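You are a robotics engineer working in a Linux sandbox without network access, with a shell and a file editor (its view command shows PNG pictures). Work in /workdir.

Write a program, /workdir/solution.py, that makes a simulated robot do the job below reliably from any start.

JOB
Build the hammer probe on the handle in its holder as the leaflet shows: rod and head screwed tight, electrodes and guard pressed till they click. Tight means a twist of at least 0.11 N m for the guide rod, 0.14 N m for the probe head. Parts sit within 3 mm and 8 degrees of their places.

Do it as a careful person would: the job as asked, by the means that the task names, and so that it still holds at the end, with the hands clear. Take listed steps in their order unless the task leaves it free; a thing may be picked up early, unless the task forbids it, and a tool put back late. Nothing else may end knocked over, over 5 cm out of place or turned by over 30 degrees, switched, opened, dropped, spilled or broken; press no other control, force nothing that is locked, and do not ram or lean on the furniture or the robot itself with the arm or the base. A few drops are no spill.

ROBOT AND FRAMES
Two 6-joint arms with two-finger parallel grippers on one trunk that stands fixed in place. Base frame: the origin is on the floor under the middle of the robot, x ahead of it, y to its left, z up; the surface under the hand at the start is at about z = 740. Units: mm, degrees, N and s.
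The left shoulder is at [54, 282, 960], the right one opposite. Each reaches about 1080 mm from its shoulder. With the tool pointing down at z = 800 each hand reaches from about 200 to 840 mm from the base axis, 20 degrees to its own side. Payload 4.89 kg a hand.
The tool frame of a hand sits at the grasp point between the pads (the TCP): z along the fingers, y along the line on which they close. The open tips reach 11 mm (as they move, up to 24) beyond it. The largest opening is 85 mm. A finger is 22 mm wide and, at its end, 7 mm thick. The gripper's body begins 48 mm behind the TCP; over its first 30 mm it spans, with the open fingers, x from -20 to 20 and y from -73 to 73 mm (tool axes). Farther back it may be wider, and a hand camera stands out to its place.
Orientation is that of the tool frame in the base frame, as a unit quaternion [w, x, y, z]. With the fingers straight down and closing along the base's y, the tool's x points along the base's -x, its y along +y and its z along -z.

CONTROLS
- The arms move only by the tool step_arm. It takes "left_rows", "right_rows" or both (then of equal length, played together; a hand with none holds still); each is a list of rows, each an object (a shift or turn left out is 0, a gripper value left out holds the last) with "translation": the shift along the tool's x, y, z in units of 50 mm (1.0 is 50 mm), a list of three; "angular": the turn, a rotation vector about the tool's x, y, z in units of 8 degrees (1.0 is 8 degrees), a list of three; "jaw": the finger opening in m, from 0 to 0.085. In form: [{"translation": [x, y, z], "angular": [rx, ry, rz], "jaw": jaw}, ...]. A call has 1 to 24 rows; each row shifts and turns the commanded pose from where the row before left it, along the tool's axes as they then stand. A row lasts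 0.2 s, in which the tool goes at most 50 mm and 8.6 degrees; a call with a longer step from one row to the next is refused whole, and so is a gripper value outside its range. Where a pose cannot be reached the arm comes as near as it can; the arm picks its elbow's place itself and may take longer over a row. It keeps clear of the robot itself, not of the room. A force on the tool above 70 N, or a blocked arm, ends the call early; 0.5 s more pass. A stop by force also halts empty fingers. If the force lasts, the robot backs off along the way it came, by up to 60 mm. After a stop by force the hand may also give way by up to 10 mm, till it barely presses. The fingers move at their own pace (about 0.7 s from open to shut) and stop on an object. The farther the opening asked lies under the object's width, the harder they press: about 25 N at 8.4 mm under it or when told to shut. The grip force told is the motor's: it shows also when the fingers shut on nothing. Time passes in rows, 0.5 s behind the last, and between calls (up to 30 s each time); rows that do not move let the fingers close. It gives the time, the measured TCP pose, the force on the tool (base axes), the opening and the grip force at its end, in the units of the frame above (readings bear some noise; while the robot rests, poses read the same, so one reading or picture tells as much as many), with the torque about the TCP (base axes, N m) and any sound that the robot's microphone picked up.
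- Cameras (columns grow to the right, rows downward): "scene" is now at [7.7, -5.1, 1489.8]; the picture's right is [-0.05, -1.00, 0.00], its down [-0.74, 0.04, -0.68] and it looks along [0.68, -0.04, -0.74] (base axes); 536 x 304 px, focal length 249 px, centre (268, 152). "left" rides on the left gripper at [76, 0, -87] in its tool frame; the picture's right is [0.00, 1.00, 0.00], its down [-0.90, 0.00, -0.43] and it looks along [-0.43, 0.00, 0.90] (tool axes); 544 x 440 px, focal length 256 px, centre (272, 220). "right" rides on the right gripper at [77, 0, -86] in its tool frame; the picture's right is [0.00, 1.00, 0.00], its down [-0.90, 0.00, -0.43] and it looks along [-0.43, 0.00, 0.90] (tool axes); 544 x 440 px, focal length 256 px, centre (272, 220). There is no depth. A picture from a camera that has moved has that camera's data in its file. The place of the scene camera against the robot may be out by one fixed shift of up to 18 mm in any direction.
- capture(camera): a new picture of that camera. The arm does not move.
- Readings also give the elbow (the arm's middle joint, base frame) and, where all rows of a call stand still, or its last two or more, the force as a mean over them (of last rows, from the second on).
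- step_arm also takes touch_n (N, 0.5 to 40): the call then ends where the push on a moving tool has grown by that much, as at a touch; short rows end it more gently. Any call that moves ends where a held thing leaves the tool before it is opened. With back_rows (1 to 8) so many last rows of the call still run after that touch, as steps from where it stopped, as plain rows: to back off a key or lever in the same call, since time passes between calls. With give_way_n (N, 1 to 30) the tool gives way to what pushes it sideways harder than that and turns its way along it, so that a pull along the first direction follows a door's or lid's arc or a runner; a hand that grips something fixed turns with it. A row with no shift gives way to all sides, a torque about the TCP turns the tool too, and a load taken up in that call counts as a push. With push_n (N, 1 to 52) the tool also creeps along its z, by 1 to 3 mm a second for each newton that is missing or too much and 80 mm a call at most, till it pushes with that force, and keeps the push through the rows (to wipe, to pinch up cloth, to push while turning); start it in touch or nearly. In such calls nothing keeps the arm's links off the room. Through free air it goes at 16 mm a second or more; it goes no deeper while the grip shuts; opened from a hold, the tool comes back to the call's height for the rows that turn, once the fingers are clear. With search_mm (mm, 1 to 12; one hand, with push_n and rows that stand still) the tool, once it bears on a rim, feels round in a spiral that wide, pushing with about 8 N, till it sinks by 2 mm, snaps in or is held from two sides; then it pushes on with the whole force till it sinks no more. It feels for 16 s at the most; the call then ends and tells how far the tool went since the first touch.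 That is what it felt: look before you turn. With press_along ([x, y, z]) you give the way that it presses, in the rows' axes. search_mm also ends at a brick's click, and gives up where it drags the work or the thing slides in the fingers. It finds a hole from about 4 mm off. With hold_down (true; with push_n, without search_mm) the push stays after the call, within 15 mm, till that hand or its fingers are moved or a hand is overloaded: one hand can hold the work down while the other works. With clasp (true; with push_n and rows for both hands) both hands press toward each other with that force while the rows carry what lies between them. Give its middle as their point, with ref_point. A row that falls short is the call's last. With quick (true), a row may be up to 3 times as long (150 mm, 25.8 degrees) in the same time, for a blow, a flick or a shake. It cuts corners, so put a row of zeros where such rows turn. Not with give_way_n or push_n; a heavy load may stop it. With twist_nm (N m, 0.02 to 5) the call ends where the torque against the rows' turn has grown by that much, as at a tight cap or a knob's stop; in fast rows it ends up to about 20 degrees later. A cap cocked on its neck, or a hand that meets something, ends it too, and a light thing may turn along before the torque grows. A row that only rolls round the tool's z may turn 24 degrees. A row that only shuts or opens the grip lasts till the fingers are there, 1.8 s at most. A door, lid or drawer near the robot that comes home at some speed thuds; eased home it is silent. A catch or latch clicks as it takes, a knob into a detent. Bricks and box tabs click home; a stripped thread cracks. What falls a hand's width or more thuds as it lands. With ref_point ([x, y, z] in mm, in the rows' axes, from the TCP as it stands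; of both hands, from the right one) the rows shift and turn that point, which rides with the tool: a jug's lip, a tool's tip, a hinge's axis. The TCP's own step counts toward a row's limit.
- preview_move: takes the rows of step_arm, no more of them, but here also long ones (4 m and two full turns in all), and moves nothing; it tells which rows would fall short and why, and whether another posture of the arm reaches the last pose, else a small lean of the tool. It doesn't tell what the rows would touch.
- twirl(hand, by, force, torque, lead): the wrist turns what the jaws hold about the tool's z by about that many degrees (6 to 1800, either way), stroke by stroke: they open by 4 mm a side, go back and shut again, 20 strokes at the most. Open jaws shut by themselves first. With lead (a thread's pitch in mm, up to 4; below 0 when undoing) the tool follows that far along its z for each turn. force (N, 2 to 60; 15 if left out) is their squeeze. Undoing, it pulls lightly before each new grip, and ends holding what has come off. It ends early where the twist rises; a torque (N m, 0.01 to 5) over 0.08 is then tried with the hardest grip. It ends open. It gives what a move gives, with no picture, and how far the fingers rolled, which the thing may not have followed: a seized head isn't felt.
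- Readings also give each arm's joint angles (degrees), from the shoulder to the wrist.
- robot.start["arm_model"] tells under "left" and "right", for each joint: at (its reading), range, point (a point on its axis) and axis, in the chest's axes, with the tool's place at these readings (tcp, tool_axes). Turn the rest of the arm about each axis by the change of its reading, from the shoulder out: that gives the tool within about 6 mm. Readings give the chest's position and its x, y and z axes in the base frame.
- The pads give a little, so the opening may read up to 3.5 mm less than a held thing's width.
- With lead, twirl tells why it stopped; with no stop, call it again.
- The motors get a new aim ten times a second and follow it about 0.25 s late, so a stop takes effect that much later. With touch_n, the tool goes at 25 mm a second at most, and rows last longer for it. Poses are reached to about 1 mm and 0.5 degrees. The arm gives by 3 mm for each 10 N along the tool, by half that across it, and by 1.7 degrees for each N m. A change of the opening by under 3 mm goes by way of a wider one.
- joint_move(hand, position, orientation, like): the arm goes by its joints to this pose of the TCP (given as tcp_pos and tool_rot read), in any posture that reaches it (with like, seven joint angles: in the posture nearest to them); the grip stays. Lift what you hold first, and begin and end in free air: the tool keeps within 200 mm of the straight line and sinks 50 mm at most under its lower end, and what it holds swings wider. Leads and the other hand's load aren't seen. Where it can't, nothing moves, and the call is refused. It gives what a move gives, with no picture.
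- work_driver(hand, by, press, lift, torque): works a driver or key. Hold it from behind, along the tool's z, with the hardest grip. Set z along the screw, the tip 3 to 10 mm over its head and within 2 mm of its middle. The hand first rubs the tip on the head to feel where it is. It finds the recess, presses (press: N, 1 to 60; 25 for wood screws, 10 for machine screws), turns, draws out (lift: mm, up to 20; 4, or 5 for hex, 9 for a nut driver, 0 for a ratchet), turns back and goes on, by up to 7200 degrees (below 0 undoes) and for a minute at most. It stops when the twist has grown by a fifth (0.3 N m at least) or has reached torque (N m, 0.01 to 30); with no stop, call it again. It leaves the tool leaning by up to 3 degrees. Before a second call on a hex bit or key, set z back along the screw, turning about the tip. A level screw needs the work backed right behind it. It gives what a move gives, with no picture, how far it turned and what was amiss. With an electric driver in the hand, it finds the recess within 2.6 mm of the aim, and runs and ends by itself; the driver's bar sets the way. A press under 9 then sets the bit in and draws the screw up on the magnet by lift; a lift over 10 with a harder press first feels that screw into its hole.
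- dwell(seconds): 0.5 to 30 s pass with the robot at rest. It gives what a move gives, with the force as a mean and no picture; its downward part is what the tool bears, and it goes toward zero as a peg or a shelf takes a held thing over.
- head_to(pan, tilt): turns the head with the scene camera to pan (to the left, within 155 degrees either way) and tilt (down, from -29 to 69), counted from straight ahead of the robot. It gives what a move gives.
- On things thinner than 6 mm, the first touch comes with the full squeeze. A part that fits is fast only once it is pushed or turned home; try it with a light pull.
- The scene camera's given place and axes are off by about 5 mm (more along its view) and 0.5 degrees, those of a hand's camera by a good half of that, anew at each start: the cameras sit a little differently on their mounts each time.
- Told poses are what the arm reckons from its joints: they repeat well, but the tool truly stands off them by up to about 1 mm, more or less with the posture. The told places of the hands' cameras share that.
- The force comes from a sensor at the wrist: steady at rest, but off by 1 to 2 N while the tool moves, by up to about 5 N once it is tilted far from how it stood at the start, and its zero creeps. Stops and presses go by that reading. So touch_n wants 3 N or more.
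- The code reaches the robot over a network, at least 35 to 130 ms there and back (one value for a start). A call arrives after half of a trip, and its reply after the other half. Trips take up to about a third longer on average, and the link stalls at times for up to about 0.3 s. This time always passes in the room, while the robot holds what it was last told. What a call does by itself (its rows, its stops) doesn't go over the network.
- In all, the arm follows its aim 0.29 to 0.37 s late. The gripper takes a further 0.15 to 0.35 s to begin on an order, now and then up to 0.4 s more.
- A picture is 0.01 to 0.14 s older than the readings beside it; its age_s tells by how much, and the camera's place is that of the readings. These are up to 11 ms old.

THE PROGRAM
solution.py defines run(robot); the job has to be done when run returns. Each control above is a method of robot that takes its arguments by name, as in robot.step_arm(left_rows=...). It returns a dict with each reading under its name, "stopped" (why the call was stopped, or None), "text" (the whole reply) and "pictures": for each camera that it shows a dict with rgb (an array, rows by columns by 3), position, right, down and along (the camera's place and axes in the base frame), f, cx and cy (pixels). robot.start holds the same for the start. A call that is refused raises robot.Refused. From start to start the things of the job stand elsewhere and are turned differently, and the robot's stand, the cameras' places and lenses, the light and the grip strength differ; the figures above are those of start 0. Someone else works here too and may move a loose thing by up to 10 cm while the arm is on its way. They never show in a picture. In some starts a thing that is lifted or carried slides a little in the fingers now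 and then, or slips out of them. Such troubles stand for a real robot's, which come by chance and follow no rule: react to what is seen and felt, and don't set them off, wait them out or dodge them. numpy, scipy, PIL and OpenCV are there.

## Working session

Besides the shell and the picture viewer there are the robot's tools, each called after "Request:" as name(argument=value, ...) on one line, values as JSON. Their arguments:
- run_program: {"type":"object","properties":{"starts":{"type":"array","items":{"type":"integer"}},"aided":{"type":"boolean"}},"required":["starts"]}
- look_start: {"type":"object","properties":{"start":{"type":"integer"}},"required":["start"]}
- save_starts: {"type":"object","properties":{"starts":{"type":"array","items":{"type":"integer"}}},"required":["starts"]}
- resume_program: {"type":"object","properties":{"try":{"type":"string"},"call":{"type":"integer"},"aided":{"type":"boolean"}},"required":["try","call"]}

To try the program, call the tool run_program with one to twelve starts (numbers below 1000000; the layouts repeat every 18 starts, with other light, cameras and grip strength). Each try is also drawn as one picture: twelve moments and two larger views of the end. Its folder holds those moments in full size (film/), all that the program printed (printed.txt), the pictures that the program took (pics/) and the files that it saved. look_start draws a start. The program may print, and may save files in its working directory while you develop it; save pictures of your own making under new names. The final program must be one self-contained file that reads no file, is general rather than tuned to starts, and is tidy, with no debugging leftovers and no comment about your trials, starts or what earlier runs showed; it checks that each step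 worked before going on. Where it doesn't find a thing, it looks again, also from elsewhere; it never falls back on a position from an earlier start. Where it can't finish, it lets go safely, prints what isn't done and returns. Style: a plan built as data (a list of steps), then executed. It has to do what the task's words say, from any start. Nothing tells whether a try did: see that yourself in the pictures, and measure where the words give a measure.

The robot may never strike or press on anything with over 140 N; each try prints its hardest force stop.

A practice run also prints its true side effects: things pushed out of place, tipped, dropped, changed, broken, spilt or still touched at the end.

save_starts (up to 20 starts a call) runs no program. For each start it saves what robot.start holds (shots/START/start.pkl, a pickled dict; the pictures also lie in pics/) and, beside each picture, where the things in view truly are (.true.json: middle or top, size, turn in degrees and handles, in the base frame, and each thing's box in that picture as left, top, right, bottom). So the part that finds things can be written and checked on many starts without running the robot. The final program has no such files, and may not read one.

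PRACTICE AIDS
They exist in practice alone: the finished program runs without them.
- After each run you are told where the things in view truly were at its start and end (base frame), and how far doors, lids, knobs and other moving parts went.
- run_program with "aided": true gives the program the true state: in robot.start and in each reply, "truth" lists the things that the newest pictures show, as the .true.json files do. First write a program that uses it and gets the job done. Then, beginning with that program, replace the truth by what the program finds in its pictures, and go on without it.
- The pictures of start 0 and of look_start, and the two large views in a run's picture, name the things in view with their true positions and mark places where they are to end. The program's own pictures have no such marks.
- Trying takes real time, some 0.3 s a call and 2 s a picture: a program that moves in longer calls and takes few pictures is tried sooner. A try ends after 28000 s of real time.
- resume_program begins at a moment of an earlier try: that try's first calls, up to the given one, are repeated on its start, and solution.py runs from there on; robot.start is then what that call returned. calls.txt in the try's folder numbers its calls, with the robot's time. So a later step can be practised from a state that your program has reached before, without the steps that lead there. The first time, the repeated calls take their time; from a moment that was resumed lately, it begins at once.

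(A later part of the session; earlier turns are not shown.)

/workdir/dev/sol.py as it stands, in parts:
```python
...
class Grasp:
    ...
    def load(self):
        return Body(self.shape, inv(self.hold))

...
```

```bash
cd /workdir && cat src/50_find.py src/60_grip.py
```

```text
# ---------------------------------------------------------------------------------- finding things

GRID = 3
CALIBRATION_SHOTS = ((170, (0, 15)), (190, (35, 60)), (260, (20, 45)), (180, (35, 60)), (170, (20, 45)), (240, (30, 60)))
CLOSE_SHOTS = ((180, (0, 50)), (180, (0, 50)))


def overview(cell, stray):
    """Views of the whole board from above, from places that stray by so much from the usual ones."""
    views = []
    for arm in cell.arms:
        for ahead in (-120, 90):
            target = apply(cell.board, np.array([ahead, 150 * arm.side, 0]) + cell.random.uniform(-stray, stray, 3) * (X + Y))
            views += cell.observe(arm, target, [(380, (0, 30))])
        arm.park()
    return views


def seeds(cell, views, shape, height):
    """The likely places of the shape, best first, from how the views look at this height over the floor."""
    x, y = np.meshgrid(np.arange(-270, 240, GRID), np.arange(-430, 430, GRID))
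    points = apply(cell.board, np.stack([x, y, 0 * x], axis=-1))
    points[..., 2] = cell.floor(points) + height
    share, seen = np.sum([view.likeness(points, shape.colour) for view in views], axis=0)
    level, size = share / (seen + 0.3), 0.6 * shape.radius / GRID
    blobs = ndimage.gaussian_filter(level, size) - ndimage.gaussian_filter(level, 3 * size)
    peaks = (blobs == ndimage.maximum_filter(blobs, int(3 * size) + 3)) & (blobs > 0.03)
    return points[peaks][np.argsort(-blobs[peaks])]


def restings(cell, shape, point, fallen):
    """The ways in which the shape may rest at the point: upright, or if it may have fallen, any way."""
    ways = [(0, 0, shape.height / 2)] if shape.stands else []
    if fallen:
        ways += [(heading, 30, shape.height / 2 + 2) for heading in range(0, 360, 90) if ways]
        ways += [(0, 180, shape.height / 2)] * (shape.stands and not shape.reversible)
        ways += [(heading, 90, shape.radius) for heading in range(0, 180 if shape.reversible else 360, 20)]
    spins = (0, 60, 120) if any(tube[0] for tube in shape.tubes) else (0,)
    under = point * (X + Y) + cell.floor(point) * Z
    return [Body(shape, shift(under + height * Z) @ turn(heading * Z) @ turn(tilt * Y) @ turn(spin * Z)
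                 @ shift(-shape.height / 2 * Z))
            for heading, tilt, height in ways for spin in spins]


def best_fit(cell, guesses, views, span):
    """The best of the guesses after fitting, and its merit."""
    best, merit = None, 0
    for guess, _ in sorted((sweep(guess, views, span) for guess in guesses), key=lambda pair: -pair[1])[:3]:
        body, score = refine(guess, views, reaches=(5, 4, 3, 2, 2))
        score *= min(0.4 + coloured(body, views), 1) * (-6 < body.lowest - cell.floor(body.middle) < 25)
        if score > merit:
            best, merit = body, score
    return best, merit


def find_station(cell, views):
    """Find the handle in its holder and the board under it, and calibrate both cameras on them."""
    station = joined((HOLDER, 0, 0), (HANDLE, 0, 0))
    guesses = [Body(station, shift((x, y, cell.board[2, 3]))) for x, y, _ in seeds(cell, views, HOLDER, 15)[:5]]
    feet = []
    for arm in cell.arms:
        own = [view for view in views if view.arm is arm]
        rough, score = max((sweep(guess, own, 22) for guess in guesses), key=lambda pair: pair[1], default=(None, 0))
        if score > 0.15:
            cell.settle(board_under(rough.at(0), own))
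            close = cell.observe(arm, cell.probe.at(55), CALIBRATION_SHOTS, without=[cell.probe])
            arm.park()
            found, score = calibrate(arm, close, rough) if len(close) > 2 else (None, 0)
        if score < 0.3:
            cell.probe = None
            raise Failed(f'the {arm.name} camera does not show the handle')
        feet.append(found.at(0))
    cell.settle(board_under(np.mean(feet, axis=0), views))


def board_under(foot, views):
    """The board's frame, turned about the handle's foot so that its rim lies on that in the views."""
    corners = BOARD[0] + BOARD[1] * np.array([(1, 1, 1), (-1, 1, 1), (-1, -1, 1), (1, -1, 1), (1, 1, 1)])
    rim = np.concatenate([np.linspace(a, b, 30) for a, b in itertools.pairwise(corners)])
    tangents = np.repeat(unit(np.diff(corners, axis=0)), 30, axis=0)

    def turned(heading):
        (more,), score = fit(views, lambda eye: (rim, tangents),
                             lambda x, view: inv(view.pose) @ shift(foot) @ turn((heading + x[0]) * Z), (3,), (9, 5, 3))
        return score, heading + more

    return shift(foot) @ turn(max(map(turned, range(-40, 41, 4)))[1] * Z)


def find_parts(cell, views, shapes):
    """Find these loose parts anew. Tells which of them are still missing."""
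    views = [view.behind(cell.probe.balls()) for view in views]
    cell.loose, missing = [], []
    for shape in sorted(set(shapes), key=lambda each: (each.colour == 'steel', -each.radius)):
        wanted, steel = shapes.count(shape), shape.colour == 'steel'
        fits = []
        for fallen in (False, True):
            taken = Solids([item for body in (cell.holder, cell.probe, *cell.loose) for item in body.solids()])
            if not fallen and shape is ROD:
                fits.append(best_fit(cell, [Body(ROD, cell.board @ IN_CRADLES)], views, 10))
            places = seeds(cell, views, shape, shape.radius if fallen else shape.height if steel else np.mean(shape.bulk[1:3]))
            for place in places[taken.distance(places) > 5][:10]:
                fits.append(best_fit(cell, restings(cell, shape, place, fallen), views, 12 + shape.height / 6))
            found = []
            for body, merit in sorted(fits, key=lambda pair: -pair[1]):
                if (merit > (0.21 if fallen else 0.25) and len(found) < wanted and taken.distance(body.middle[None])[0] > 3
                        and all(norm(body.middle - other.middle) > 1.5 * shape.radius for other in found)):
                    found.append(body)
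            if len(found) == wanted:
                break
        cell.loose += found
        missing += [shape] * (wanted - len(found))
    return missing


def survey(cell, shapes):
    """Find the loose parts, from other places if some do not show. The first of them has to be found."""
    for stray in (25, 70, 110):
        cell.loose = None
        views = overview(cell, stray)
        if cell.probe is None:
            find_station(cell, views)
        missing = find_parts(cell, views, shapes)
        if not missing:
            return
    if all(body.shape is not shapes[0] for body in cell.loose):
        raise Failed(f'the {shapes[0].name} is nowhere to be seen')


def inspect(cell, part):
    """Take a close look at a loose part, which may lie any way, and correct its pose."""
    views = cell.observe(cell.nearest(part.middle), part.middle, CLOSE_SHOTS, without=[part])
    views = [view.behind(cell.probe.balls()) for view in views]
    found, merit = best_fit(cell, [part, *restings(cell, part.shape, part.middle, True)], views, 8)
    if merit < 0.17:
        raise Failed(f'the {part.shape.name} is not where it was')
    flipped = part.shape.reversible and found.axis[2] < 0
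    part.pose = found.pose @ about(part.shape.height / 2 * Z, 180 * X * flipped)
    return views


def confirm(part, views):
    """Check that the newest view still shows the part in its place, and correct its pose by all views."""
    seen, score = refine(part, views[-1:], (3, 3, 3, 3, 3, 3), (7, 4, 3, 2))
    if score < 0.12 or norm(seen.middle - part.middle) > 5:
        raise Failed(f'the {part.shape.name} has moved')
    part.pose = refine(part, views, (2, 2, 2, 3, 3, 3), (3, 2, 2))[0].pose


# --------------------------------------------------------------------------------- handling things

BACK, LIFT = 75, 80  # how far before a grasp the hand lines up, and how high it lifts
LEANS = (0, *(sign * lean for lean in (12, 24, 36, 48, 60, 75, 90, 105, 135) for sign in (1, -1)), 180)
SPINS = np.array([turn(spin * Z) for spin in range(0, 360, 15)])


@dataclass(eq=False)
class Grasp:
    """A way for an arm to hold a shape, but for its spin about the shape's axis."""
    arm: Arm
    shape: Shape
    height: float   # of the point on the shape's axis that lies between the pads
    depth: float    # of that point behind the finger tips
    width: float
    lean: float = 0    # of the tool against the axis; at 0 it comes from the top
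    offset: float = 0  # of the point from the pads' middle
    play: float = 9    # between the shape and each open finger

    @property
    def opening(self):
        return self.width + 2 * self.play

    @property
    def hold(self):
        """The tool's pose in the shape's frame."""
        return shift(self.height * Z) @ pointing(0, self.lean) @ shift((-self.offset, 0, self.depth - tip(self.width)))

    @property
    def load(self):
        return Body(self.shape, inv(self.hold))

    def fits(self, tool, solids, without, others):
        """Whether the open hand can come to this pose among the solids, and shut there among those without the shape."""
        way = np.array([tool @ shift(-back * Z) for back in (0, 8, 20, 40)])
        return (self.arm.fits(way[:1], self.width, without, 1.2, others) and self.arm.fits(way, self.opening, solids, 1.2, others)
                and self.arm.fits(tool @ shift(-BACK * Z), self.opening, solids, TRAVEL_MARGIN, others))

    def approach(self, tool):
        self.arm.set_gap(self.opening)
        self.arm.travel(tool @ shift(-BACK * Z))

    def advance(self, tool):
        self.arm.line(tool @ shift(-40 * Z))
        if self.arm.line(tool, 5, touch_n=7, rest=1):
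            raise Failed(f'the {self.arm.name} hand met something on its way to the {self.shape.name}')

    def shut(self, squeeze=None):
        self.arm.set_gap(self.width - (squeeze or self.shape.squeeze))
        if not -3 < self.arm.gap - self.width < 2.5:
            raise Failed(f'the {self.arm.name} hand did not get hold of the {self.shape.name}')


def grasps(arm, shape, leans=LEANS):
    """All ways to hold the shape, each with a penalty for being less firm than the best."""
    for rank, grip in enumerate(shape.grips):
        for lean, play in itertools.product(leans, (9, 4)):
            for offset in (0, 6 * np.sign(lean)) if lean % 90 else (0,):
                penalty = 10 * rank + 0.4 * abs(lean) + 10 * bool(lean % 90) + 2 * abs(offset) + 4 * (9 - play)
                yield Grasp(arm, shape, *grip, lean, offset, play), penalty


def choose_pick(cell, part, uses):
    """The best grasp and tool pose to pick the part up with, for the first of the uses that any is good for."""
    solids, without = cell.solids(), cell.solids([part])
    choices = []
    for arm in cell.arms:
        for grasp, penalty in grasps(arm, part.shape):
            tools = part.pose @ SPINS @ grasp.hold
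            postures, reached = arm.solve(tools)
            tilts = angle(tools[:, :3, 2], -Z)
            costs = penalty + 0.6 * tilts + 0.3 * arm.effort(postures) + 12 * (arm is not cell.nearest(part.middle))
            choices += [(costs[k], grasp, tools[k]) for k in np.flatnonzero(reached & (tilts < 80))]
    choices.sort(key=lambda choice: choice[0])
    others = {arm: cell.other(arm).parked_balls() for arm in cell.arms}

    @cache
    def fits(index):
        _, grasp, tool = choices[index]
        lifted = np.array([shift(up * Z) @ tool for up in (15, 35, LIFT)])
        return (grasp.fits(tool, solids, without, others[grasp.arm]) and grasp.arm.fits(lifted, grasp.width, without, 1.2)
                and grasp.arm.fits(lifted[-1], grasp.width, without, TRAVEL_MARGIN, others[grasp.arm], grasp.load))

    for use in map(cache, uses):
        for index, (_, grasp, tool) in enumerate(choices):
            if fits(index) and use(grasp):
                return grasp, tool
    raise Failed(f'neither hand can get at the {part.shape.name}')


def take(cell, grasp, tool, part, views):
    """Shut the hand on the part, watching that it is still there."""
    arm, hold = grasp.arm, inv(part.pose) @ tool
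    for move in (grasp.approach, grasp.advance):
        move(part.pose @ hold)
        views = [*views, cell.look(arm)]
        confirm(part, views)
    miss = (inv(arm.pose) @ part.pose @ hold)[:3, 3]
    grasp.shut()
    arm.load, arm.grasp = Body(part.shape, shift(miss * (X + Z)) @ inv(hold)), grasp


def pick(cell, part, uses):
    views = inspect(cell, part)
    grasp, tool = choose_pick(cell, part, uses)
    arm = grasp.arm
    cell.other(arm).park()
    take(cell, grasp, tool, part, views)
    cell.loose.remove(part)
    arm.line(shift(15 * Z) @ arm.pose, 5)
    arm.line(shift((LIFT - 15) * Z) @ arm.pose)
    return arm


def let_go(arm, way):
    """Open the hand and draw it away."""
    opening, arm.grasp, arm.load = arm.grasp.opening, None, None
    arm.set_gap(opening)
    arm.line(shift(way) @ arm.pose, 12)


def setting(cell, grasp, load, tilts=(0,)):
    """A tool pose in which the load rests on a free spot of the board, at the first of the tilts that has one."""
    arm, solids, others = grasp.arm, cell.solids(), cell.other(grasp.arm).parked_balls()
    spots = apply(cell.board, np.array([(x, y, 0) for x in range(-150, 1, 25) for y in range(-250, 251, 25)]))
    room = Solids(cell.things()).distance(spots + 10 * Z)
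    costs = norm(spots - cell.board[:3, 3] + 100 * X, axis=1) / 6 - np.minimum(room, 70)
    for tilt, spot in itertools.product(tilts, spots[np.argsort(costs)[:12]]):
        rest = Body(load.shape, turn(tilt * Y) @ shift(-load.shape.height / 2 * Z))
        tools = shift(spot - rest.lowest * Z) @ SPINS @ rest.pose @ (SPINS[::6] if tilt else SPINS[:1])[:, None] @ inv(load.pose)
        tools = tools.reshape(-1, 4, 4)
        postures, reached = arm.solve(tools)
        tools = tools[reached & (tools[:, 2, 2] < -0.2)][np.argsort(arm.effort(postures)[reached & (tools[:, 2, 2] < -0.2)])]
        for tool in tools:
            if (grasp.fits(tool, solids, solids, others)
                    and arm.fits(shift(LIFT * Z) @ tool, grasp.width, solids, TRAVEL_MARGIN, others, load)):
                return tool
    return None


def set_down(cell, arm, tool):
    cell.other(arm).park()
    arm.travel(shift(LIFT * Z) @ tool)
    arm.line(shift(14 * Z) @ tool)
    arm.line(shift(-2 * Z) @ tool, 2, touch_n=4)
    cell.loose = cell.loose and [*cell.loose, arm.held] or [arm.held]
    let_go(arm, -BACK * tool[:3, 2])


def meeting(cell, giving, load, wanted):
    """Tool poses for the giver and the taker, and the taker's grasp, to pass the load from hand to hand."""
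    giver, taker = giving.arm, cell.other(giving.arm)
    taking, solids = Grasp(taker, load.shape, *load.shape.grips[0]), cell.solids()
    if not wanted(taking):
        return None
    place = shift((np.mean([arm.shoulder[0] for arm in cell.arms]) + 480, 0, cell.board[2, 3] + 210))
    for tilt, heading in itertools.product((45, 65, 30), (90, 125, 55)):
        frame = place @ turn(heading * taker.side * Z) @ turn(tilt * Y) @ shift(-load.shape.height / 2 * Z)
        gives, takes = frame @ SPINS[::2] @ inv(load.pose), frame @ SPINS[::2] @ taking.hold
        for give in sorted(gives, key=lambda tool: tool[2, 2]):
            away = np.array([give @ shift(-back * Z) for back in (0, 15, 40, BACK)])
            if giver.fits(away, giving.opening, solids, TRAVEL_MARGIN) and giver.fits(give, giving.width, solids, TRAVEL_MARGIN, load=load):
                postures = giver.solve(away)[0]
                others = np.vstack([*giver.balls(postures, giving.opening), *giver.balls(postures[:1], giving.width)])
                for k in np.argsort(taker.effort(taker.solve(takes)[0])):
                    if taking.fits(takes[k], solids, solids, others):
                        return give, inv(give) @ takes[k], taking
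    return None


def hand_over(cell, giver, wanted):
    """Pass the load to the other hand, which takes it from the top."""
    plan = meeting(cell, giver.grasp, giver.load, wanted)
    if plan is None:
        raise Failed(f'the {giver.load.shape.name} cannot be turned the right way up')
    give, relative, taking = plan
    taker, hold = taking.arm, inv(giver.load.pose) @ relative
    taker.park()
    giver.travel(give)
    taking.approach(giver.held.pose @ hold)
    views = [cell.look(giver), cell.look(taker)]
    giver.sight_load(views)
    take(cell, taking, giver.held.pose @ hold, giver.held, views)
    let_go(giver, -BACK * give[:3, 2])
    giver.park()
    return taker
```

```bash
cd /workdir && cat src/70_mount.py src/80_plan.py; cat dev/build.py dev/fake.py dev/t_plan.py
```

```text
# ------------------------------------------------------------------------------ mounting the parts

HOVER = 30       # how far over the probe's top a part is brought
PITCH = 1.5      # of both threads
ROLL_END = 160   # how far the wrist rolls either way
RETRIES = ((0, 0), (0, 0), (1.5, 0), (-1.5, 0), (0, 1.5), (0, -1.5))  # where a part is tried, off its aim


@dataclass(frozen=True)
class Step:
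    """One step of the leaflet. Heights are those of the part's foot over the handle's foot."""
    text: str
    shape: Shape
    fasten: Callable
    entry: float        # where it would meet a rim, if it were off its place
    start: float        # where it comes to rest before it is fastened
    seat: float         # where it ends
    side: float = 0     # how far it sits beside the probe's axis
    twist: float = 0    # the torque to screw it to
    collar: tuple = ()  # a thicker grip for that torque

    def place(self, cell, height=None):
        return cell.probe.pose @ shift((self.side, 0, self.seat if height is None else height))

    def height_of(self, cell, body):
        return apply(inv(cell.probe.pose), body.at(0))[2]


def mounting(cell, step, grasp, load):
    """The spin about its axis at which the load can be brought onto the probe, and the height at which
    the hand has to let go of it. None, if it cannot be mounted as it is held."""
    arm, solids, others = grasp.arm, cell.solids(grow=0), cell.other(grasp.arm).parked_balls()
    if step.twist and angle(load.axis, -Z) > 8 or angle(load.axis, -Z) > 115:
        return None
    postures, reached = arm.solve(step.place(cell) @ SPINS @ inv(load.pose))
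    costs = np.abs(postures[:, 5] - ROLL_END) if step.twist else arm.effort(postures)
    lows = np.arange(step.seat, step.entry - 15, 6) if step.fasten is slide else [step.seat]
    for low, spin in itertools.product(lows, SPINS[reached][np.argsort(costs[reached])]):
        heights = np.linspace(low - 2 * (step.fasten is slide), cell.probe.shape.height + HOVER, 5)
        tools = np.array([step.place(cell, height) @ spin @ inv(load.pose) for height in heights])
        if all(arm.fits(tools, gap, solids, 1.2, others) for gap in (grasp.width, grasp.opening)):
            return spin, low
    return None


def fetch(cell, step):
    """Get the part into a hand that can mount it. If it cannot be picked up that way, it is set down
    upright in between, or passed from hand to hand."""
    def mounts(grasp):
        return mounting(cell, step, grasp, grasp.load) is not None

    def stands(grasp):
        return step.shape.stands and abs(grasp.lean) < 70 and setting(cell, grasp, grasp.load) is not None

    def passes(grasp):
        return abs(grasp.lean) >= 90 and meeting(cell, grasp, grasp.load, mounts) is not None

    for _ in range(4):
        arm = cell.carrier()
        if arm is None:
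            parts = [part for part in cell.loose if part.shape is step.shape]
            arm = pick(cell, parts[cell.setbacks % len(parts)], (mounts, stands, passes))
        if mounting(cell, step, arm.grasp, arm.load):
            return arm
        tool = setting(cell, arm.grasp, arm.load) if step.shape.stands else None
        if tool is None:
            hand_over(cell, arm, mounts)
        else:
            set_down(cell, arm, tool)
    raise Failed(f'the {step.shape.name} cannot be held the right way')


def sight_probe(cell, views, spread=(2, 2, 0.7, 1, 1, 3)):
    """Correct the pose of the probe, which can rock and turn in its holder."""
    views = [view.behind(cell.holder.balls()) for view in views]
    probe, score = refine(cell.probe, views, spread, (7, 5, 3, 2, 2), frame=cell.probe.pose)
    if score < 0.12:
        raise Failed('the probe is not to be seen in its holder')
    cell.probe = probe


def watch(cell, arm, target):
    """Bring the other hand's camera to look at the target from the side that the arm's own camera judges least well."""
    other, own = cell.other(arm), (apply(arm.pose, CAMERA) - target) * (X + Y)
    unlike = [target + sign * unit(own) + 0.4 * Z for sign in (1, -1)]
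    for distance, apart in ((190, 60), (230, 60), (200, 35), (270, 20)):
        pose = cell.viewpoint(other, target, distance, (55, 85), unlike, apart, [cell.probe])
        if pose is not None:
            return other.travel(pose)


def hold_handle(cell, arm, step, spin):
    """Let the other hand hold the handle, out of the way of the arm as it turns the part."""
    holder, solids, without = cell.other(arm), cell.solids(), cell.solids([cell.probe])
    postures = arm.solve(step.place(cell) @ SPINS[::2] @ spin @ inv(arm.load.pose) if arm.load else arm.pose)[0]
    others = arm.balls(postures, arm.grasp.opening).reshape(-1, 4)
    choices = []
    for lean, play in itertools.product((50, 42, 58, 35, -50), (11, 5)):
        grasp = Grasp(holder, HANDLE, *HANDLE.grips[0], lean, play=play)
        tools = cell.probe.pose @ SPINS @ grasp.hold
        costs = angle(tools[:, :3, 2] * (X + Y), (0.15, -holder.side, 0)) + abs(lean - 50) + 4 * (11 - play)
        choices += [(cost + cell.random.uniform(0, 25 * cell.setbacks), grasp, tool) for cost, tool in zip(costs, tools)]
    for _, grasp, tool in sorted(choices, key=lambda choice: choice[0]):
        if grasp.fits(tool, solids, without, others):
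            grasp.approach(tool)
            grasp.advance(tool)
            grasp.shut()
            holder.grasp = grasp
            return
    raise Failed('there is no room to hold the handle')


def bring_on(cell, arm, step):
    """Put the held part onto the probe, aiming by both hands' cameras, until it is as deep as it should be."""
    spin, low = mounting(cell, step, arm.grasp, arm.load)
    other = cell.other(arm)

    def tool(height, miss=(0, 0)):
        return step.place(cell, height) @ shift((*miss, 0)) @ spin @ inv(arm.load.pose)

    other.park()
    arm.travel(tool(cell.probe.shape.height + HOVER))
    if step.twist:
        hold_handle(cell, arm, step, spin)
    else:
        watch(cell, arm, step.place(cell, step.entry)[:3, 3])
    for miss in RETRIES:
        for height in (cell.probe.shape.height + HOVER, step.entry + 12):
            arm.line(tool(height), 8, rest=1)
            views = [cell.look(each) for each in cell.arms]
            arm.sight_load([view.behind(cell.probe.balls()) for view in views])
            sight_probe(cell, [view.behind(arm.held.balls()) for view in views])
        if step.fasten is slide:
            other.park()
        arm.line(tool(step.entry + 6, miss), 3)
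        goal = max(low, step.start) - 1.5
        if not arm.line(tool(max(goal, step.entry - 20), miss), 2, touch_n=4) and goal < step.entry - 20:
            arm.line(tool(goal, miss), 4, touch_n=5)
        if step.height_of(cell, arm.held) < min(step.entry - 3.5, goal + 12) or step.entry - step.start < 3:
            if step.fasten(cell, arm, step):
                return
        arm.line(shift(5 * Z) @ arm.pose, 3)
    raise Failed(f'the {step.shape.name} does not go on')


def slide(cell, arm, step):
    """Let a part that is threaded on the rod slide home."""
    let_go(arm, (cell.probe.shape.height + HOVER - step.height_of(cell, arm.held)) * cell.probe.axis)
    return True


def press(cell, arm, step):
    """Press a part home till it clicks. Tells whether it did."""
    for force in (8, 14, 20):
        if 'snap' not in cell.sounds:
            arm.line(shift(-5 * cell.probe.axis) @ arm.pose, 1, touch_n=force / 2)
    if 'snap' not in cell.sounds:
        return False
    let_go(arm, (step.shape.height + 10) * cell.probe.axis)
    return True


def swing(cell, arm, degrees, **options):
    """Turn the hand about the probe's axis, the way that tightens."""
    middle = apply(arm.pose, arm.grasp.load.at(arm.grasp.height))
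    turns = np.linspace(0, -degrees, 2 + int(abs(degrees) / 8))
    return arm.follow(np.array([about(middle, each * cell.probe.axis) @ arm.pose for each in turns]), **options)


def roll(arm, end, lead=0, **options):
    """Roll the wrist to that angle, following a thread of that lead."""
    degrees = arm.posture[5] - end
    count = int(abs(degrees) / 24) + 1
    row = {'angular': [0, 0, degrees / count / 8], 'translation': [0, 0, lead * degrees / count / 360 / 50]}
    return arm.play([row] * count, **options)


def twist_on(cell, arm):
    """The torque about the probe's axis that the arm's hand feels."""
    arm.play([{}] * 3)
    lever = arm.pose[:3, 3] - apply(arm.pose, arm.grasp.load.at(arm.grasp.height))
    return (arm.reading('ft_torque') + np.cross(lever / 1000, arm.reading('ft_force'))) @ cell.probe.axis


def screw(cell, arm, step):
    """Start the thread and run the part down it, then tighten it. Tells whether the thread took."""
    grasp, other = arm.grasp, cell.other(arm)
    swing(cell, arm, arm.posture[5] + ROLL_END, push_n=4)
    arm.line(shift(2 * cell.probe.axis) @ arm.pose, 1, rest=3)
    slack = arm.reading('ft_force')
    arm.line(shift(3 * cell.probe.axis) @ arm.pose, 1, rest=3)
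    if (slack - arm.reading('ft_force')) @ cell.probe.axis < 2.5:
        arm.line(shift(8 * cell.probe.axis) @ arm.pose, 3)
        roll(arm, ROLL_END)
        return False
    arm.line(shift(-3.5 * cell.probe.axis) @ arm.pose, 2)
    turns = (step.start - step.seat) / PITCH + 0.5
    arm.load = None
    for _ in range(int(turns * 180 / ROLL_END)):
        arm.set_gap(grasp.width + 10)
        roll(arm, ROLL_END)
        grasp.shut()
        if roll(arm, -ROLL_END, PITCH, twist_nm=0.1):
            break
    if step.collar:
        let_go(arm, (step.shape.height - grasp.height + 40) * cell.probe.axis)
    tighten(cell, arm, step)
    let_go(other, -BACK * other.pose[:3, 2])
    return True


def tighten(cell, arm, step):
    """Turn the part in small steps, by its collar if it has one, until the hand feels the step's torque."""
    part = Body(step.shape, step.place(cell))
    cell.loose.append(part)
    grasp, tool, span = choose_tightening(cell, arm, step, part) if step.collar else (arm.grasp, None, 100)
    if step.collar:
        grasp.approach(tool)
        grasp.advance(tool)
    cell.loose.remove(part)
    arm.grasp, turned = grasp, 0
    for _ in range(6):
        arm.set_gap(grasp.opening)
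        if step.collar:
            swing(cell, arm, -turned)
        else:
            roll(arm, max(arm.posture[5], span - ROLL_END))
        zero, turned, torque = twist_on(cell, arm), 0, 0
        grasp.shut(14)
        while turned < span and torque < step.twist:
            more = 3 if torque > step.twist / 2 else 8
            swing(cell, arm, more)
            turned, torque = turned + more, twist_on(cell, arm) - zero
        if torque >= step.twist:
            return let_go(arm, -BACK * arm.pose[:3, 2])
    raise Failed(f'the {step.shape.name} does not get tight')


def choose_tightening(cell, arm, step, part):
    """A grasp on the collar from the side, with the tool's pose and how far it can swing from there."""
    solids, without, others = cell.solids(grow=0), cell.solids([part], grow=0), cell.other(arm).present_balls()
    best = 0, None, None
    for lean in (50, 42, 58, 35):
        grasp = Grasp(arm, step.shape, *step.collar, lean)
        tools = part.pose @ SPINS @ grasp.hold
        free = [grasp.fits(tool, solids, without, others) for tool in tools]
        for k, tool in enumerate(tools):
            span = 15 * (len(list(itertools.takewhile(bool, (free[k - n] for n in range(7))))) - 1)
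            if span > best[0]:
                best = span, grasp, tool
        if best[0] >= 60:
            break
    if best[0] < 30:
        raise Failed(f'there is no room to tighten the {step.shape.name}')
    return best[1], best[2], best[0] - 8


# ---------------------------------------------------------------------------------------- the plan

PLAN = (
    Step('screw the guide rod into the handle', ROD, screw, 78, 77, 68, twist=0.2, collar=(25, 7.4, 22)),
    Step('slide the first buffer onto the rod', BUFFER, slide, 202, 91, 91),
    Step('slide the weight onto the rod', WEIGHT, slide, 202, 103, 103),
    Step('slide the second buffer onto the rod', BUFFER, slide, 202, 165, 165),
    Step('screw the probe head onto the rod', HEAD, screw, 202, 196, 190, twist=0.22),
    Step('press the first electrode into the head', ELECTRODE, press, 219, 210, 210, side=12.5),
    Step('press the second electrode into the head', ELECTRODE, press, 219, 210, 210, side=-12.5),
    Step('press the guard onto the head', GUARD, press, 255, 206, 206),
)


def examine(cell, step):
    """Look at the probe. Gives the step's part as it sits there, or None if it is not there."""
    target = step.place(cell, step.seat + step.shape.height / 2)[:3, 3]
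    bare, grown = cell.probe, joined((cell.probe.shape, 0, 0), (step.shape, step.side, step.seat))
    cell.probe = Body(grown, bare.pose)
    arm = cell.nearest(target)
    cell.other(arm).park()
    views = cell.observe(arm, target, ((200, (35, 60)), (200, (45, 75))), without=[cell.probe])
    if step.shape is HEAD:
        cell.probe = max((refine(Body(grown, bare.pose @ spin), views, (2, 2, 0.7, 1, 1, 15), frame=bare.pose)
                          for spin in SPINS[:12:2]), key=lambda pair: pair[1])[0]
    sight_probe(cell, views)
    part, score = refine(Body(step.shape, step.place(cell)), views, (1.5, 1.5, 5, 3, 3, 1))
    cell.probe = Body(bare.shape, cell.probe.pose)
    return part if score * min(0.4 + coloured(part, views), 1) > 0.14 else None


def carry_out(cell, step, shapes):
    """Do one step, and see that it is done."""
    if cell.loose is None:
        survey(cell, shapes)
    arm = fetch(cell, step)
    cell.sounds.clear()
    bring_on(cell, arm, step)
    part = examine(cell, step)
    if part is None:
        raise Failed(f'the {step.shape.name} is not on the probe')
    if norm(part.at(0) - step.place(cell)[:3, 3]) > 2.5 or angle(part.axis, cell.probe.axis) > 6:
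        raise Failed(f'the {step.shape.name} does not sit in its place')
    cell.probe = Body(joined((cell.probe.shape, 0, 0), (step.shape, step.side, step.seat)), cell.probe.pose)


def stand_back(cell):
    """Free the hands from whatever they are at, and take them out of the way."""
    for arm in sorted(cell.arms, key=lambda each: -each.pose[2, 3]):
        if arm.load:
            arm.line(shift(max(cell.probe.at(cell.probe.shape.height + HOVER)[2] - arm.held.lowest, 0) * Z) @ arm.pose, 8)
        elif arm.grasp:
            let_go(arm, -BACK * arm.pose[:3, 2])
        arm.park()


def run(robot):
    cell = Cell(robot)
    steps = list(PLAN)
    while steps and cell.setbacks < 6:
        try:
            if cell.setbacks:
                stand_back(cell)
            carry_out(cell, steps[0], [step.shape for step in steps])
            print('Done:', steps.pop(0).text)
            cell.setbacks = 0
        except (Failed, robot.Refused) as trouble:
            print(f'Setback ({steps[0].text}): {trouble}')
            cell.setbacks += 1
            if not cell.carrier():
                cell.loose = None
    stand_back(cell)
    for step in steps:
        print('Not done:', step.text)
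import glob,sys
src=''.join(open(f).read() for f in sorted(glob.glob('/workdir/src/*.py')))
open('/workdir/dev/sol.py','w').write(src.rstrip()+'\n')
for t in sys.argv[1:]: src+='\n\n'+open(t).read()
open('/workdir/solution.py','w').write(src.rstrip()+'\n')
# kinematic stand-in for the robot: checks the planning code offline
import pickle,json,numpy as np,sys
from scipy.spatial.transform import Rotation as Rot
class Fake:
    class Refused(Exception): pass
    def __init__(s,n):
        s.start=pickle.load(open(f'/workdir/shots/{n}/start.pkl','rb')); s.r={k:v for k,v in s.start.items() if k!='pictures'}
        T={}
        for c in('scene','left','right'):
            for t in json.load(open(f'/workdir/shots/{n}/pics/000_{c}.true.json'))['things']: T[(t['name'],tuple(t['centre']))]=t
        s.start['truth']=list(T.values()); s.P={}
        for h in('left','right'):
            P=np.eye(4);P[:3,3]=s.r[h+'_tcp_pos'];P[:3,:3]=Rot.from_quat(np.roll(s.r[h+'_tool_rot'],-1)).as_matrix(); s.P[h]=P
        s.calls=0
    def step_arm(s,left_rows=(),right_rows=(),**k):
        s.calls+=1
        for h,rows in(('left',left_rows),('right',right_rows)):
            assert len(rows)<=24
            for r in rows:
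                t=np.array(r.get('translation',[0,0,0]))*50;a=np.array(r.get('angular',[0,0,0]))*8
                assert np.linalg.norm(t)<=50 and (np.linalg.norm(a)<=8.6 or (abs(a[2])<=24 and not a[:2].any())),(t,a)
                D=np.eye(4);D[:3,3]=t;D[:3,:3]=Rot.from_rotvec(a,degrees=True).as_matrix(); s.P[h]=s.P[h]@D
                if 'jaw' in r: s.r[h+'_finger_gap']=r['jaw']*1000; s.r['t']+=0.7
            s.r['t']+=0.2*len(rows)+0.3
            s.r[h+'_tcp_pos']=s.P[h][:3,3].round(1).tolist(); s.r[h+'_tool_rot']=np.roll(Rot.from_matrix(s.P[h][:3,:3]).as_quat(),1).round(3).tolist()
        return dict(s.r,stopped=None,text='')
    def capture(s,camera):
        pic=dict(s.start['pictures'][camera]); pic['position']=(s.P[camera]@[76.5,0,-86.5,1])[:3]
        return dict(pictures={camera:pic},truth=s.start['truth'],stopped=None,text='')
import sys,time,json,traceback,numpy as np
import sol
from sol import *
from fake import Fake
from multiprocessing import Pool
SH={'buffer':BUFFER,'weight':WEIGHT,'head':HEAD,'electrode':ELECTRODE,'guard':GUARD,'rod':ROD}
LOG=[]
def world(cell,T,mod=None):
    H=[t for t in T if t['name']=='probe handle'][0]['centre']; cell.settle(shift((H[0],H[1],749))); L=[]
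    for t in T:
        s=SH.get(t['name'].split()[-1])
        if s is None: continue
        R=turn(90*X) if s is ROD else turn(Y*t['tilt']*np.sign(t['centre'][0]-H[0]))@turn(Z*t['yaw'])
        b=Body(s,shift(t['centre'])@R@shift(-Z*s.height/2))
        b.pose=shift(Z*max(0,cell.floor(b.middle)-b.lowest-1.5))@b.pose
        if all(norm(b.middle-o.middle)>8 for o in L): L.append(b)
    for s,n in((ELECTRODE,2),(BUFFER,2)):
        while sum(b.shape is s for b in L)<n: L.append(Body(s,cell.board@shift((-60,-120-40*len(L)%70,0))))
    if not any(b.shape is ROD for b in L): L.append(Body(ROD,cell.board@IN_CRADLES))
    return L
def patch(mod=None):
    def survey(cell,shapes):
        if cell.probe is None:
            cell.all=world(cell,cell.robot.start['truth'])
            if mod: mod(cell)
            cell.loose=list(cell.all)
        else: raise SystemExit
        for a in cell.arms: a.park()
    sol.survey=survey
    sol.Cell.look=lambda c,a:type('V',(),dict(eye=apply(a.pose,CAMERA),behind=lambda s,b:s))()
    def inspect(cell,part):
        v=cell.observe(cell.nearest(part.middle),part.middle,CLOSE_SHOTS,without=[part])
        if len(v)<2: LOG.append('FEWVIEWS')
        return v
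    sol.inspect=inspect; sol.confirm=lambda *a:None; sol.sight_probe=lambda *a:None; sol.Arm.sight_load=lambda *a:None
    def shut(g,squeeze=None):
        g.arm.set_gap(g.width); 
        tag='%s:%s%s%s%s'%(g.shape.name.split()[-1][:3],g.arm.name[0],int(g.lean) or '','o'*bool(g.offset),'n'*(g.play<6))+('@%d'%g.height if g.height!=g.shape.grips[0][0] else '')
        if not LOG or LOG[-1]!=tag: LOG.append(tag)
    sol.Grasp.shut=shut
    def examine(cell,step):
        target = step.place(cell, step.seat + step.shape.height / 2)[:3, 3]
        bare=cell.probe; cell.probe=Body(joined((cell.probe.shape, 0, 0), (step.shape, step.side, step.seat)),bare.pose); arm=cell.nearest(target); cell.other(arm).park()
        if len(cell.observe(arm, target, ((200, (35, 60)), (200, (45, 75))), without=[cell.probe]))<2: LOG.append('FEWEXAM')
        cell.probe=bare
        if step.shape is HEAD: cell.probe=Body(bare.shape,bare.pose@turn(Z*cell.random.uniform(0,360)*0+Z*hash(str(bare.pose))%360))
        return Body(step.shape,step.place(cell))
    sol.examine=examine
    tw=iter(np.arange(10000)*0.05); sol.twist_on=lambda c,a:next(tw)
    class Snd(list):
        def __contains__(s,x): return True
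    ci=sol.Cell.__init__
    def init(c,r): ci(c,r); c.sounds=Snd()
    sol.Cell.__init__=init
    rd=sol.Arm.reading
    sol.Arm.reading=lambda a,k: -Z*rd(a,'tcp_pos')[2]*2 if k=='ft_force' else rd(a,k)
    for n in('set_down','hand_over'):
        def w(*a,f=getattr(sol,n),n=n): LOG.append(n.upper()); return f(*a)
        setattr(sol,n,w)
    ct=sol.choose_tightening
    def ctw(*a): r=ct(*a); LOG.append('span%d'%r[2]); return r
    sol.choose_tightening=ctw
    wt=sol.watch
    def ww(c,a,t):
        p=c.other(a).pose; wt(c,a,t)
        if (p==c.other(a).pose).all(): LOG.append('NOWATCH')
    sol.watch=ww
    sol.print=lambda *a: a[0].startswith('Done') or LOG.append('\n  !! '+' '.join(a))
def one(s):
    LOG.clear(); r=Fake(s); t=time.process_time()
    try: run(r)
    except SystemExit: pass
    except Exception: LOG.append(traceback.format_exc())
    return '%d sim %d calls %d cpu %d '%(s,r.r['t'],r.calls,time.process_time()-t)+' '.join(LOG)
if __name__=='__main__':
    patch()
    with Pool(2) as p:
        for o in p.imap(one,[int(a) for a in sys.argv[1:]] or range(18)): print(o,flush=True)
```

```bash
cd /workdir && python dev/build.py && time dev/py dev/t_plan.py; cat dev/data.py; cat dev/list.py; cat dev/collect1.py | head -80
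```

```text
0 sim 588 calls 288 cpu 6 rod:l90@69 HAND_OVER rod:r han:l50 rod:r span22 rod:r50@25 buf:l wei:l buf:r hea:l han:r50 hea:l ele:l ele:r gua:l24
1 sim 598 calls 286 cpu 8 rod:l90@69 HAND_OVER rod:r han:l50 rod:r span22 rod:r50@25 buf:l wei:l buf:r hea:r han:l50 hea:r FEWVIEWS ele:l ele:r gua:r 
  !! Setback (press the guard onto the head): there is no free way for the left arm
2 sim 595 calls 283 cpu 8 rod:l-90@69 HAND_OVER rod:r han:l50 rod:r span22 rod:r50@25 buf:l wei:l buf:r hea:r han:l50 hea:r ele:r gua:r
3 sim 597 calls 285 cpu 8 rod:l90@69 HAND_OVER rod:r han:l50 rod:r span22 rod:r50@25 buf:r wei:l buf:l hea:r han:l50 hea:r ele:r ele:r12 gua:r
4 sim 625 calls 309 cpu 8 rod:l90@69 HAND_OVER rod:r han:l50 rod:r span22 rod:r50@25 buf:r wei:l buf:r hea:l han:r42 hea:l ele:r gua:r
5 sim 620 calls 307 cpu 8 rod:l90@69 HAND_OVER rod:r han:l50 rod:r span22 rod:r50@25 buf:l wei:l12 buf:r hea:r han:l50 hea:r ele:r gua:r
6 sim 631 calls 322 cpu 11 rod:l-90@69 HAND_OVER rod:r han:l50 rod:r span22 rod:r50@25 buf:r wei:l buf:l hea:l han:r50 hea:l ele:l ele:r gua:l
7 sim 621 calls 316 cpu 7 rod:l90@69 HAND_OVER rod:r han:l50 rod:r span22 rod:r50@25 buf:r24@8 wei:l buf:r hea:r han:l50 hea:r ele:r gua:r
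8 sim 603 calls 290 cpu 7 rod:l90@69 HAND_OVER rod:r han:l50 rod:r span22 rod:r50@25 buf:l wei:l12 buf:r hea:r han:l50 hea:r ele:r gua:r
9 sim 604 calls 295 cpu 8 rod:l90@69 HAND_OVER rod:r han:l50 rod:r span22 rod:r50@25 buf:l wei:l buf:r hea:r han:l50 hea:r ele:r gua:r
10 sim 596 calls 289 cpu 7 rod:l90@69 HAND_OVER rod:r han:l50 rod:r span22 rod:r50@25 buf:r wei:l buf:r hea:r han:l50 hea:r ele:r gua:r
11 sim 626 calls 302 cpu 11 rod:l90@69 HAND_OVER rod:r han:l50 rod:r span22 rod:r50@25 buf:l wei:l buf:r hea:r12@11 SET_DOWN FEWVIEWS hea:l@11 han:r50 hea:l@11 ele:r ele:l gua:r
12 sim 637 calls 310 cpu 12 rod:l-90@69 HAND_OVER rod:r han:l50 rod:r span22 rod:r50@25 buf:l wei:l buf:l hea:r24@11 SET_DOWN FEWVIEWS hea:l@11 han:r50 hea:l@11 ele:l ele:l12 gua:r
13 sim 612 calls 291 cpu 6 rod:l90@69 HAND_OVER rod:r han:l50 rod:r span22 rod:r50@25 buf:r12@8 wei:l buf:l hea:l han:r50 hea:l ele:l24 ele:r gua:r
14 sim 629 calls 301 cpu 11 rod:l90@69 HAND_OVER rod:r han:l50 rod:r span22 rod:r50@25 buf:l wei:l buf:r hea:r12@11 SET_DOWN FEWVIEWS hea:l@11 han:r50 hea:l@11 ele:l ele:l12 gua:r
15 sim 642 calls 308 cpu 10 rod:l90@69 HAND_OVER rod:r han:l50 rod:r span22 rod:r50@25 buf:r wei:l buf:l hea:l24@11 SET_DOWN FEWVIEWS hea:r@11 han:l50 hea:r@11 ele:r gua:r
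16 sim 612 calls 305 cpu 8 rod:l90@69 HAND_OVER rod:r han:l50 rod:r span22 rod:r50@25 buf:r12o wei:l buf:r hea:l han:r50 hea:l ele:r gua:r
17 sim 652 calls 322 cpu 7 rod:l-90@69 HAND_OVER rod:r han:l50 rod:r span22 rod:r50@25 buf:l wei:l 
  !! Setback (slide the weight onto the rod): there is no free way for the right arm 
  !! Setback (slide the weight onto the rod): there is no free way for the right arm buf:r hea:l han:r50 hea:l ele:r12 ele:l gua:l
import pickle,glob,cv2,numpy as np,sys
sys.path.insert(0,'/workdir/dev')
from sol import *
STARTS=[0,2,3,5,7,8,9,12,13,15,17,29]
class FR: pass
def load(s,run='017'):
    d=pickle.load(open(f'/workdir/runs/{run}_start{s}/shots.pkl','rb'))
    for x in d['shots']: x['pic']['rgb']=cv2.imdecode(x['pic']['rgb'],1)
    return d
def mont(ims,cols,out='/tmp/m.png'):
    h=max(i.shape[0] for i in ims);w=max(i.shape[1] for i in ims)
    W=np.zeros((h*((len(ims)+cols-1)//cols),w*cols,3),np.uint8)
    for k,i in enumerate(ims): W[k//cols*h:k//cols*h+i.shape[0],k%cols*w:k%cols*w+i.shape[1]]=i
    cv2.imwrite(out,W[:,:,::-1])
import types
def cell_of(s):
    st=pickle.load(open(f'/workdir/shots/{s%18}/start.pkl','rb'))
    return Cell(types.SimpleNamespace(start=st))
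def view_of(c,x):
    c.readings.update(x['read']); arm=c.arms[x['arm']=='right']
    v=View(x['pic'],arm).behind(np.concatenate([a.present_balls() for a in c.arms])); v.shot=x; v.raw=x['pic']['rgb']; return v
def match(view,model,pose,reach):
    pts,nor=project(view,model,pose)
    return (pts,nor,*(view.edges(view.pixels(apply(pose,pts)),nor,reach) if len(pts) else np.zeros((2,0))))
def draw(v,body,z=4,half=70,reach=2,model=None,found=False):
    P=inv(v.pose)@body.pose
    pts,nor,off,cl=match(v,model or partial(outline,body.shape),P,reach)
    c=v.pixels(apply(inv(v.pose),body.middle)).round().astype(int); o=c-half
    M=np.float32([[z,0,-o[0]*z+(z-1)/2],[0,z,-o[1]*z+(z-1)/2]])
    im=cv2.warpAffine(v.raw,M,(2*half*z,2*half*z),flags=cv2.INTER_CUBIC)
    for p,n,f,k in zip(v.pixels(apply(P,pts)),nor,off,cl):
        q=(M@[*p,1]).round().astype(int)
        cv2.circle(im,q,1,(0,255,0) if abs(f)<0.8 and k>0.3 else (255,0,255),-1)
    return im
def true_of(x,name):
    return [t for t in x['truth'] if t['name'].split()[-1]==name.split()[-1]]
import json,pickle,glob,numpy as np
for s in range(18):
    T={}
    for c in('scene','left','right'):
        for t in json.load(open(f'shots/{s}/pics/000_{c}.true.json'))['things']:
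            T[(t['name'],tuple(t['centre']))]=t
    st=pickle.load(open(f'shots/{s}/start.pkl','rb'))
    out=[]
    for (n,c),t in sorted(T.items()):
        k=n.split()[-1]
        if k in('t-shirt','top','board','rod'): continue
        out.append('%s(%d,%d%s%s)'%(k[:3],c[0],c[1],',T' if t['foot_top_z'][0]<747 else '',',%d°'%t['tilt'] if t['tilt'] else ''))
    print(s,' '.join(out),np.round(st['left_tcp_pos']),np.round(st['right_tcp_pos']))
import pickle,time
def run(robot):
    c=Cell(robot); shots=[]; t0=time.time()
    def snap(arm,tag):
        r=robot.capture(camera=arm.name); pic=dict(r['pictures'][arm.name])
        pic['rgb']=cv2.imencode('.png',pic['rgb'])[1]
        shots.append(dict(pic=pic,tag=tag,arm=arm.name,truth=r['truth'],read={k:v for k,v in c.readings.items() if k not in('pictures','truth')}))
        return r['truth'],pic['position']
    T={}
    def note(tr):
        for t in tr: T[t['name'],round(t['centre'][0],-1),round(t['centre'][1],-1)]=t
    note(robot.start['truth'])
    try:
        for arm in c.arms:
            for x in (600,820):
                p=c.viewpoint(arm,np.array([x,150*arm.side,750.]),400,slant=(0,28))
                arm.travel(p); note(snap(arm,'survey')[0])
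            arm.park()
        SH={'buffer':BUFFER,'weight':WEIGHT,'head':HEAD,'electrode':ELECTRODE,'guard':GUARD,'rod':ROD}
        H=[t for t in T.values() if t['name']=='probe handle'][0]['centre']
        c.board=shift((H[0],H[1],749)); c.holder=Body(HOLDER,c.board); c.probe=[Body(HANDLE,c.board)]
        for t in T.values():
            s=SH.get(t['name'].split()[-1])
            if s is None: continue
            R=turn(90*X) if s is ROD else turn(Y*t['tilt']*np.sign(t['centre'][0]-H[0]))
            b=Body(s,shift(t['centre'])@R@shift(-Z*s.height/2))
            if all(norm(b.middle-o.middle)>8 for o in c.loose): c.loose.append(b)
        for arm in c.arms:
            seen=[]
            for dist,sl in ((170,(0,15)),(190,(35,60)),(260,(20,45)),(180,(35,60)),(170,(20,45)),(240,(30,60))):
                tgt=c.probe[0].at(55)
                p=c.viewpoint(arm,tgt,dist,slant=sl,unlike=seen,without=c.probe+[c.holder])
                if p is None: print('no calibration view',arm.name,dist,sl); continue
                arm.travel(p); seen.append(snap(arm,'calib')[1])
            for b in c.loose:
                if min(c.arms,key=lambda a:norm(a.shoulder-b.middle)) is not arm: continue
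                seen=[]
                for k in range(2):
                    p=c.viewpoint(arm,b.middle,180,unlike=seen,without=[b])
                    if p is None: print('no view',b.shape.name,b.middle,k); continue
                    arm.travel(p); seen.append(snap(arm,(b.shape.name,tuple(b.middle.round())))[1])
            arm.park()
    except Failed as e: print('FAILED',e)
    pickle.dump(dict(shots=shots,truth=list(T.values())),open('shots.pkl','wb'))
    print('sim',c.readings['t'],'real',round(time.time()-t0),'cpu',round(time.process_time()),len(shots))
real	1m21.206s
user	2m39.492s
sys	0m0.304s
```

```bash
cd /workdir && ls runs/017_start0 runs/017_start0/pics | head -40; head -5 runs/017_start0/calls.txt | cut -c1-300; cat runs/017_start0/pics/$(ls runs/017_start0/pics | grep json | sed -n 5p) | head -30; du -sh runs; df -h /workdir | tail -1; python - <<'E'
import pickle
d=pickle.load(open('/workdir/runs/017_start0/shots.pkl','rb'))
for t in d['truth'][:20]: print(t)
E
```

```text
runs/017_start0:
calls.txt
film
film.png
pics
printed.txt
shots.pkl
solution.py

runs/017_start0/pics:
000_left.json
000_left.png
000_right.json
000_right.png
000_scene.json
000_scene.png
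002_left.json
002_left.png
004_left.json
004_left.png
008_right.json
008_right.png
010_right.json
010_right.png
014_left.json
014_left.png
017_left.json
017_left.png
019_left.json
019_left.png
022_left.json
022_left.png
024_left.json
024_left.png
027_left.json
027_left.png
029_left.json
029_left.png
031_left.json
031_left.png
1 2.0 s step_arm
2 2.1 s capture
3 4.5 s step_arm
4 4.6 s capture
5 7.6 s step_arm
{"position": [653.8, 211.4, 1108.0], "right": [0.3433, 0.9393, -0.0027], "down": [0.7146, -0.2593, 0.6497], "along": [0.6095, -0.2249, -0.7602], "f": 256.1, "cx": 272.0, "cy": 220.0, "age_s": 0.134}623M	runs
/dev/vda        252G  2.1G   80G   3% /
{'name': 'rubber buffer', 'centre': [520.0, 53.0, 755.0], 'size': [26.0, 26.0, 12.0], 'yaw': -22.0, 'tilt': 0, 'foot_top_z': [749.0, 761.0]}
{'name': 'rubber buffer', 'centre': [744.0, -243.0, 755.0], 'size': [26.0, 26.0, 12.0], 'yaw': -27.0, 'tilt': 0, 'foot_top_z': [749.0, 761.0]}
{'name': 'slide weight', 'centre': [783.0, 93.0, 780.0], 'size': [36.0, 36.0, 62.0], 'yaw': 144.0, 'tilt': 0, 'foot_top_z': [749.0, 811.0]}
{'name': 'guide rod', 'centre': [589.0, 193.0, 771.0], 'size': [22.0, 22.0, 134.0], 'yaw': 0.0, 'tilt': 90, 'foot_top_z': [758.0, 784.0]}
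{'name': 'probe head', 'centre': [763.0, 162.0, 763.0], 'size': [46.0, 46.0, 29.0], 'yaw': 96.0, 'tilt': 0, 'foot_top_z': [749.0, 778.0]}
{'name': 'electrode', 'centre': [800.0, 27.0, 771.0], 'size': [12.0, 12.0, 45.0], 'yaw': 33.0, 'tilt': 0, 'foot_top_z': [749.0, 794.0]}
{'name': 'electrode', 'centre': [588.0, -78.0, 771.0], 'size': [12.0, 12.0, 45.0], 'yaw': 41.0, 'tilt': 0, 'foot_top_z': [749.0, 794.0]}
{'name': 'electrode guard', 'centre': [864.0, 56.0, 774.0], 'size': [50.0, 50.0, 56.0], 'yaw': -30.0, 'tilt': 17, 'foot_top_z': [737.0, 811.0]}
{'name': 'folded teal t-shirt', 'centre': [623.0, -408.0, 771.0], 'size': [189.0, 229.0, 21.0], 'yaw': -89.0, 'tilt': 0, 'foot_top_z': [761.0, 782.0]}
{'name': 'folded teal t-shirt', 'centre': [617.0, -403.0, 750.0], 'size': [189.0, 229.0, 21.0], 'yaw': -91.0, 'tilt': 0, 'foot_top_z': [740.0, 761.0]}
{'name': 'probe handle', 'centre': [710.0, 30.0, 788.0], 'size': [32.0, 32.0, 78.0], 'yaw': -90.0, 'tilt': 0, 'foot_top_z': [749.0, 827.0]}
{'name': 'red long-sleeved top', 'centre': [750.0, 448.0, 768.0], 'corners': [[802.0, 374.0, 765.0], [828.0, 507.0, 745.0], [725.0, 549.0, 768.0], [665.0, 405.0, 751.0]], 'top_z': 832.0, 'own_corners': [[763.0, 364.0, 744.0], [719.0, 373.0, 741.0], [677.0, 452.0, 755.0], [748.0, 508.0, 755.0]], 'lies_open': 0.15, 'neck': [669.0, 469.0, 753.0]}
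{'name': 'hammer probe parts board', 'centre': [680.0, 30.0, 761.0], 'size': [634.0, 340.0, 43.0], 'yaw': -90.0, 'tilt': 0, 'foot_top_z': [740.0, 783.0]}
{'name': 'yellow t-shirt', 'centre': [843.0, -395.0, 769.0], 'corners': [[840.0, -504.0, 742.0], [940.0, -430.0, 742.0], [851.0, -297.0, 776.0], [746.0, -401.0, 746.0]], 'top_z': 831.0, 'own_corners': [[892.0, -415.0, 742.0], [826.0, -410.0, 741.0], [758.0, -416.0, 741.0], [909.0, -357.0, 741.0]], 'lies_open': 0.2, 'neck': [789.0, -380.0, 762.0]}
{'name': 'hammer probe leaflet', 'centre': [1039.0, 2.0, 873.0], 'size': [420.0, 193.0, 265.0], 'yaw': -87.0, 'tilt': 0, 'foot_top_z': [740.0, 1005.0]}
```

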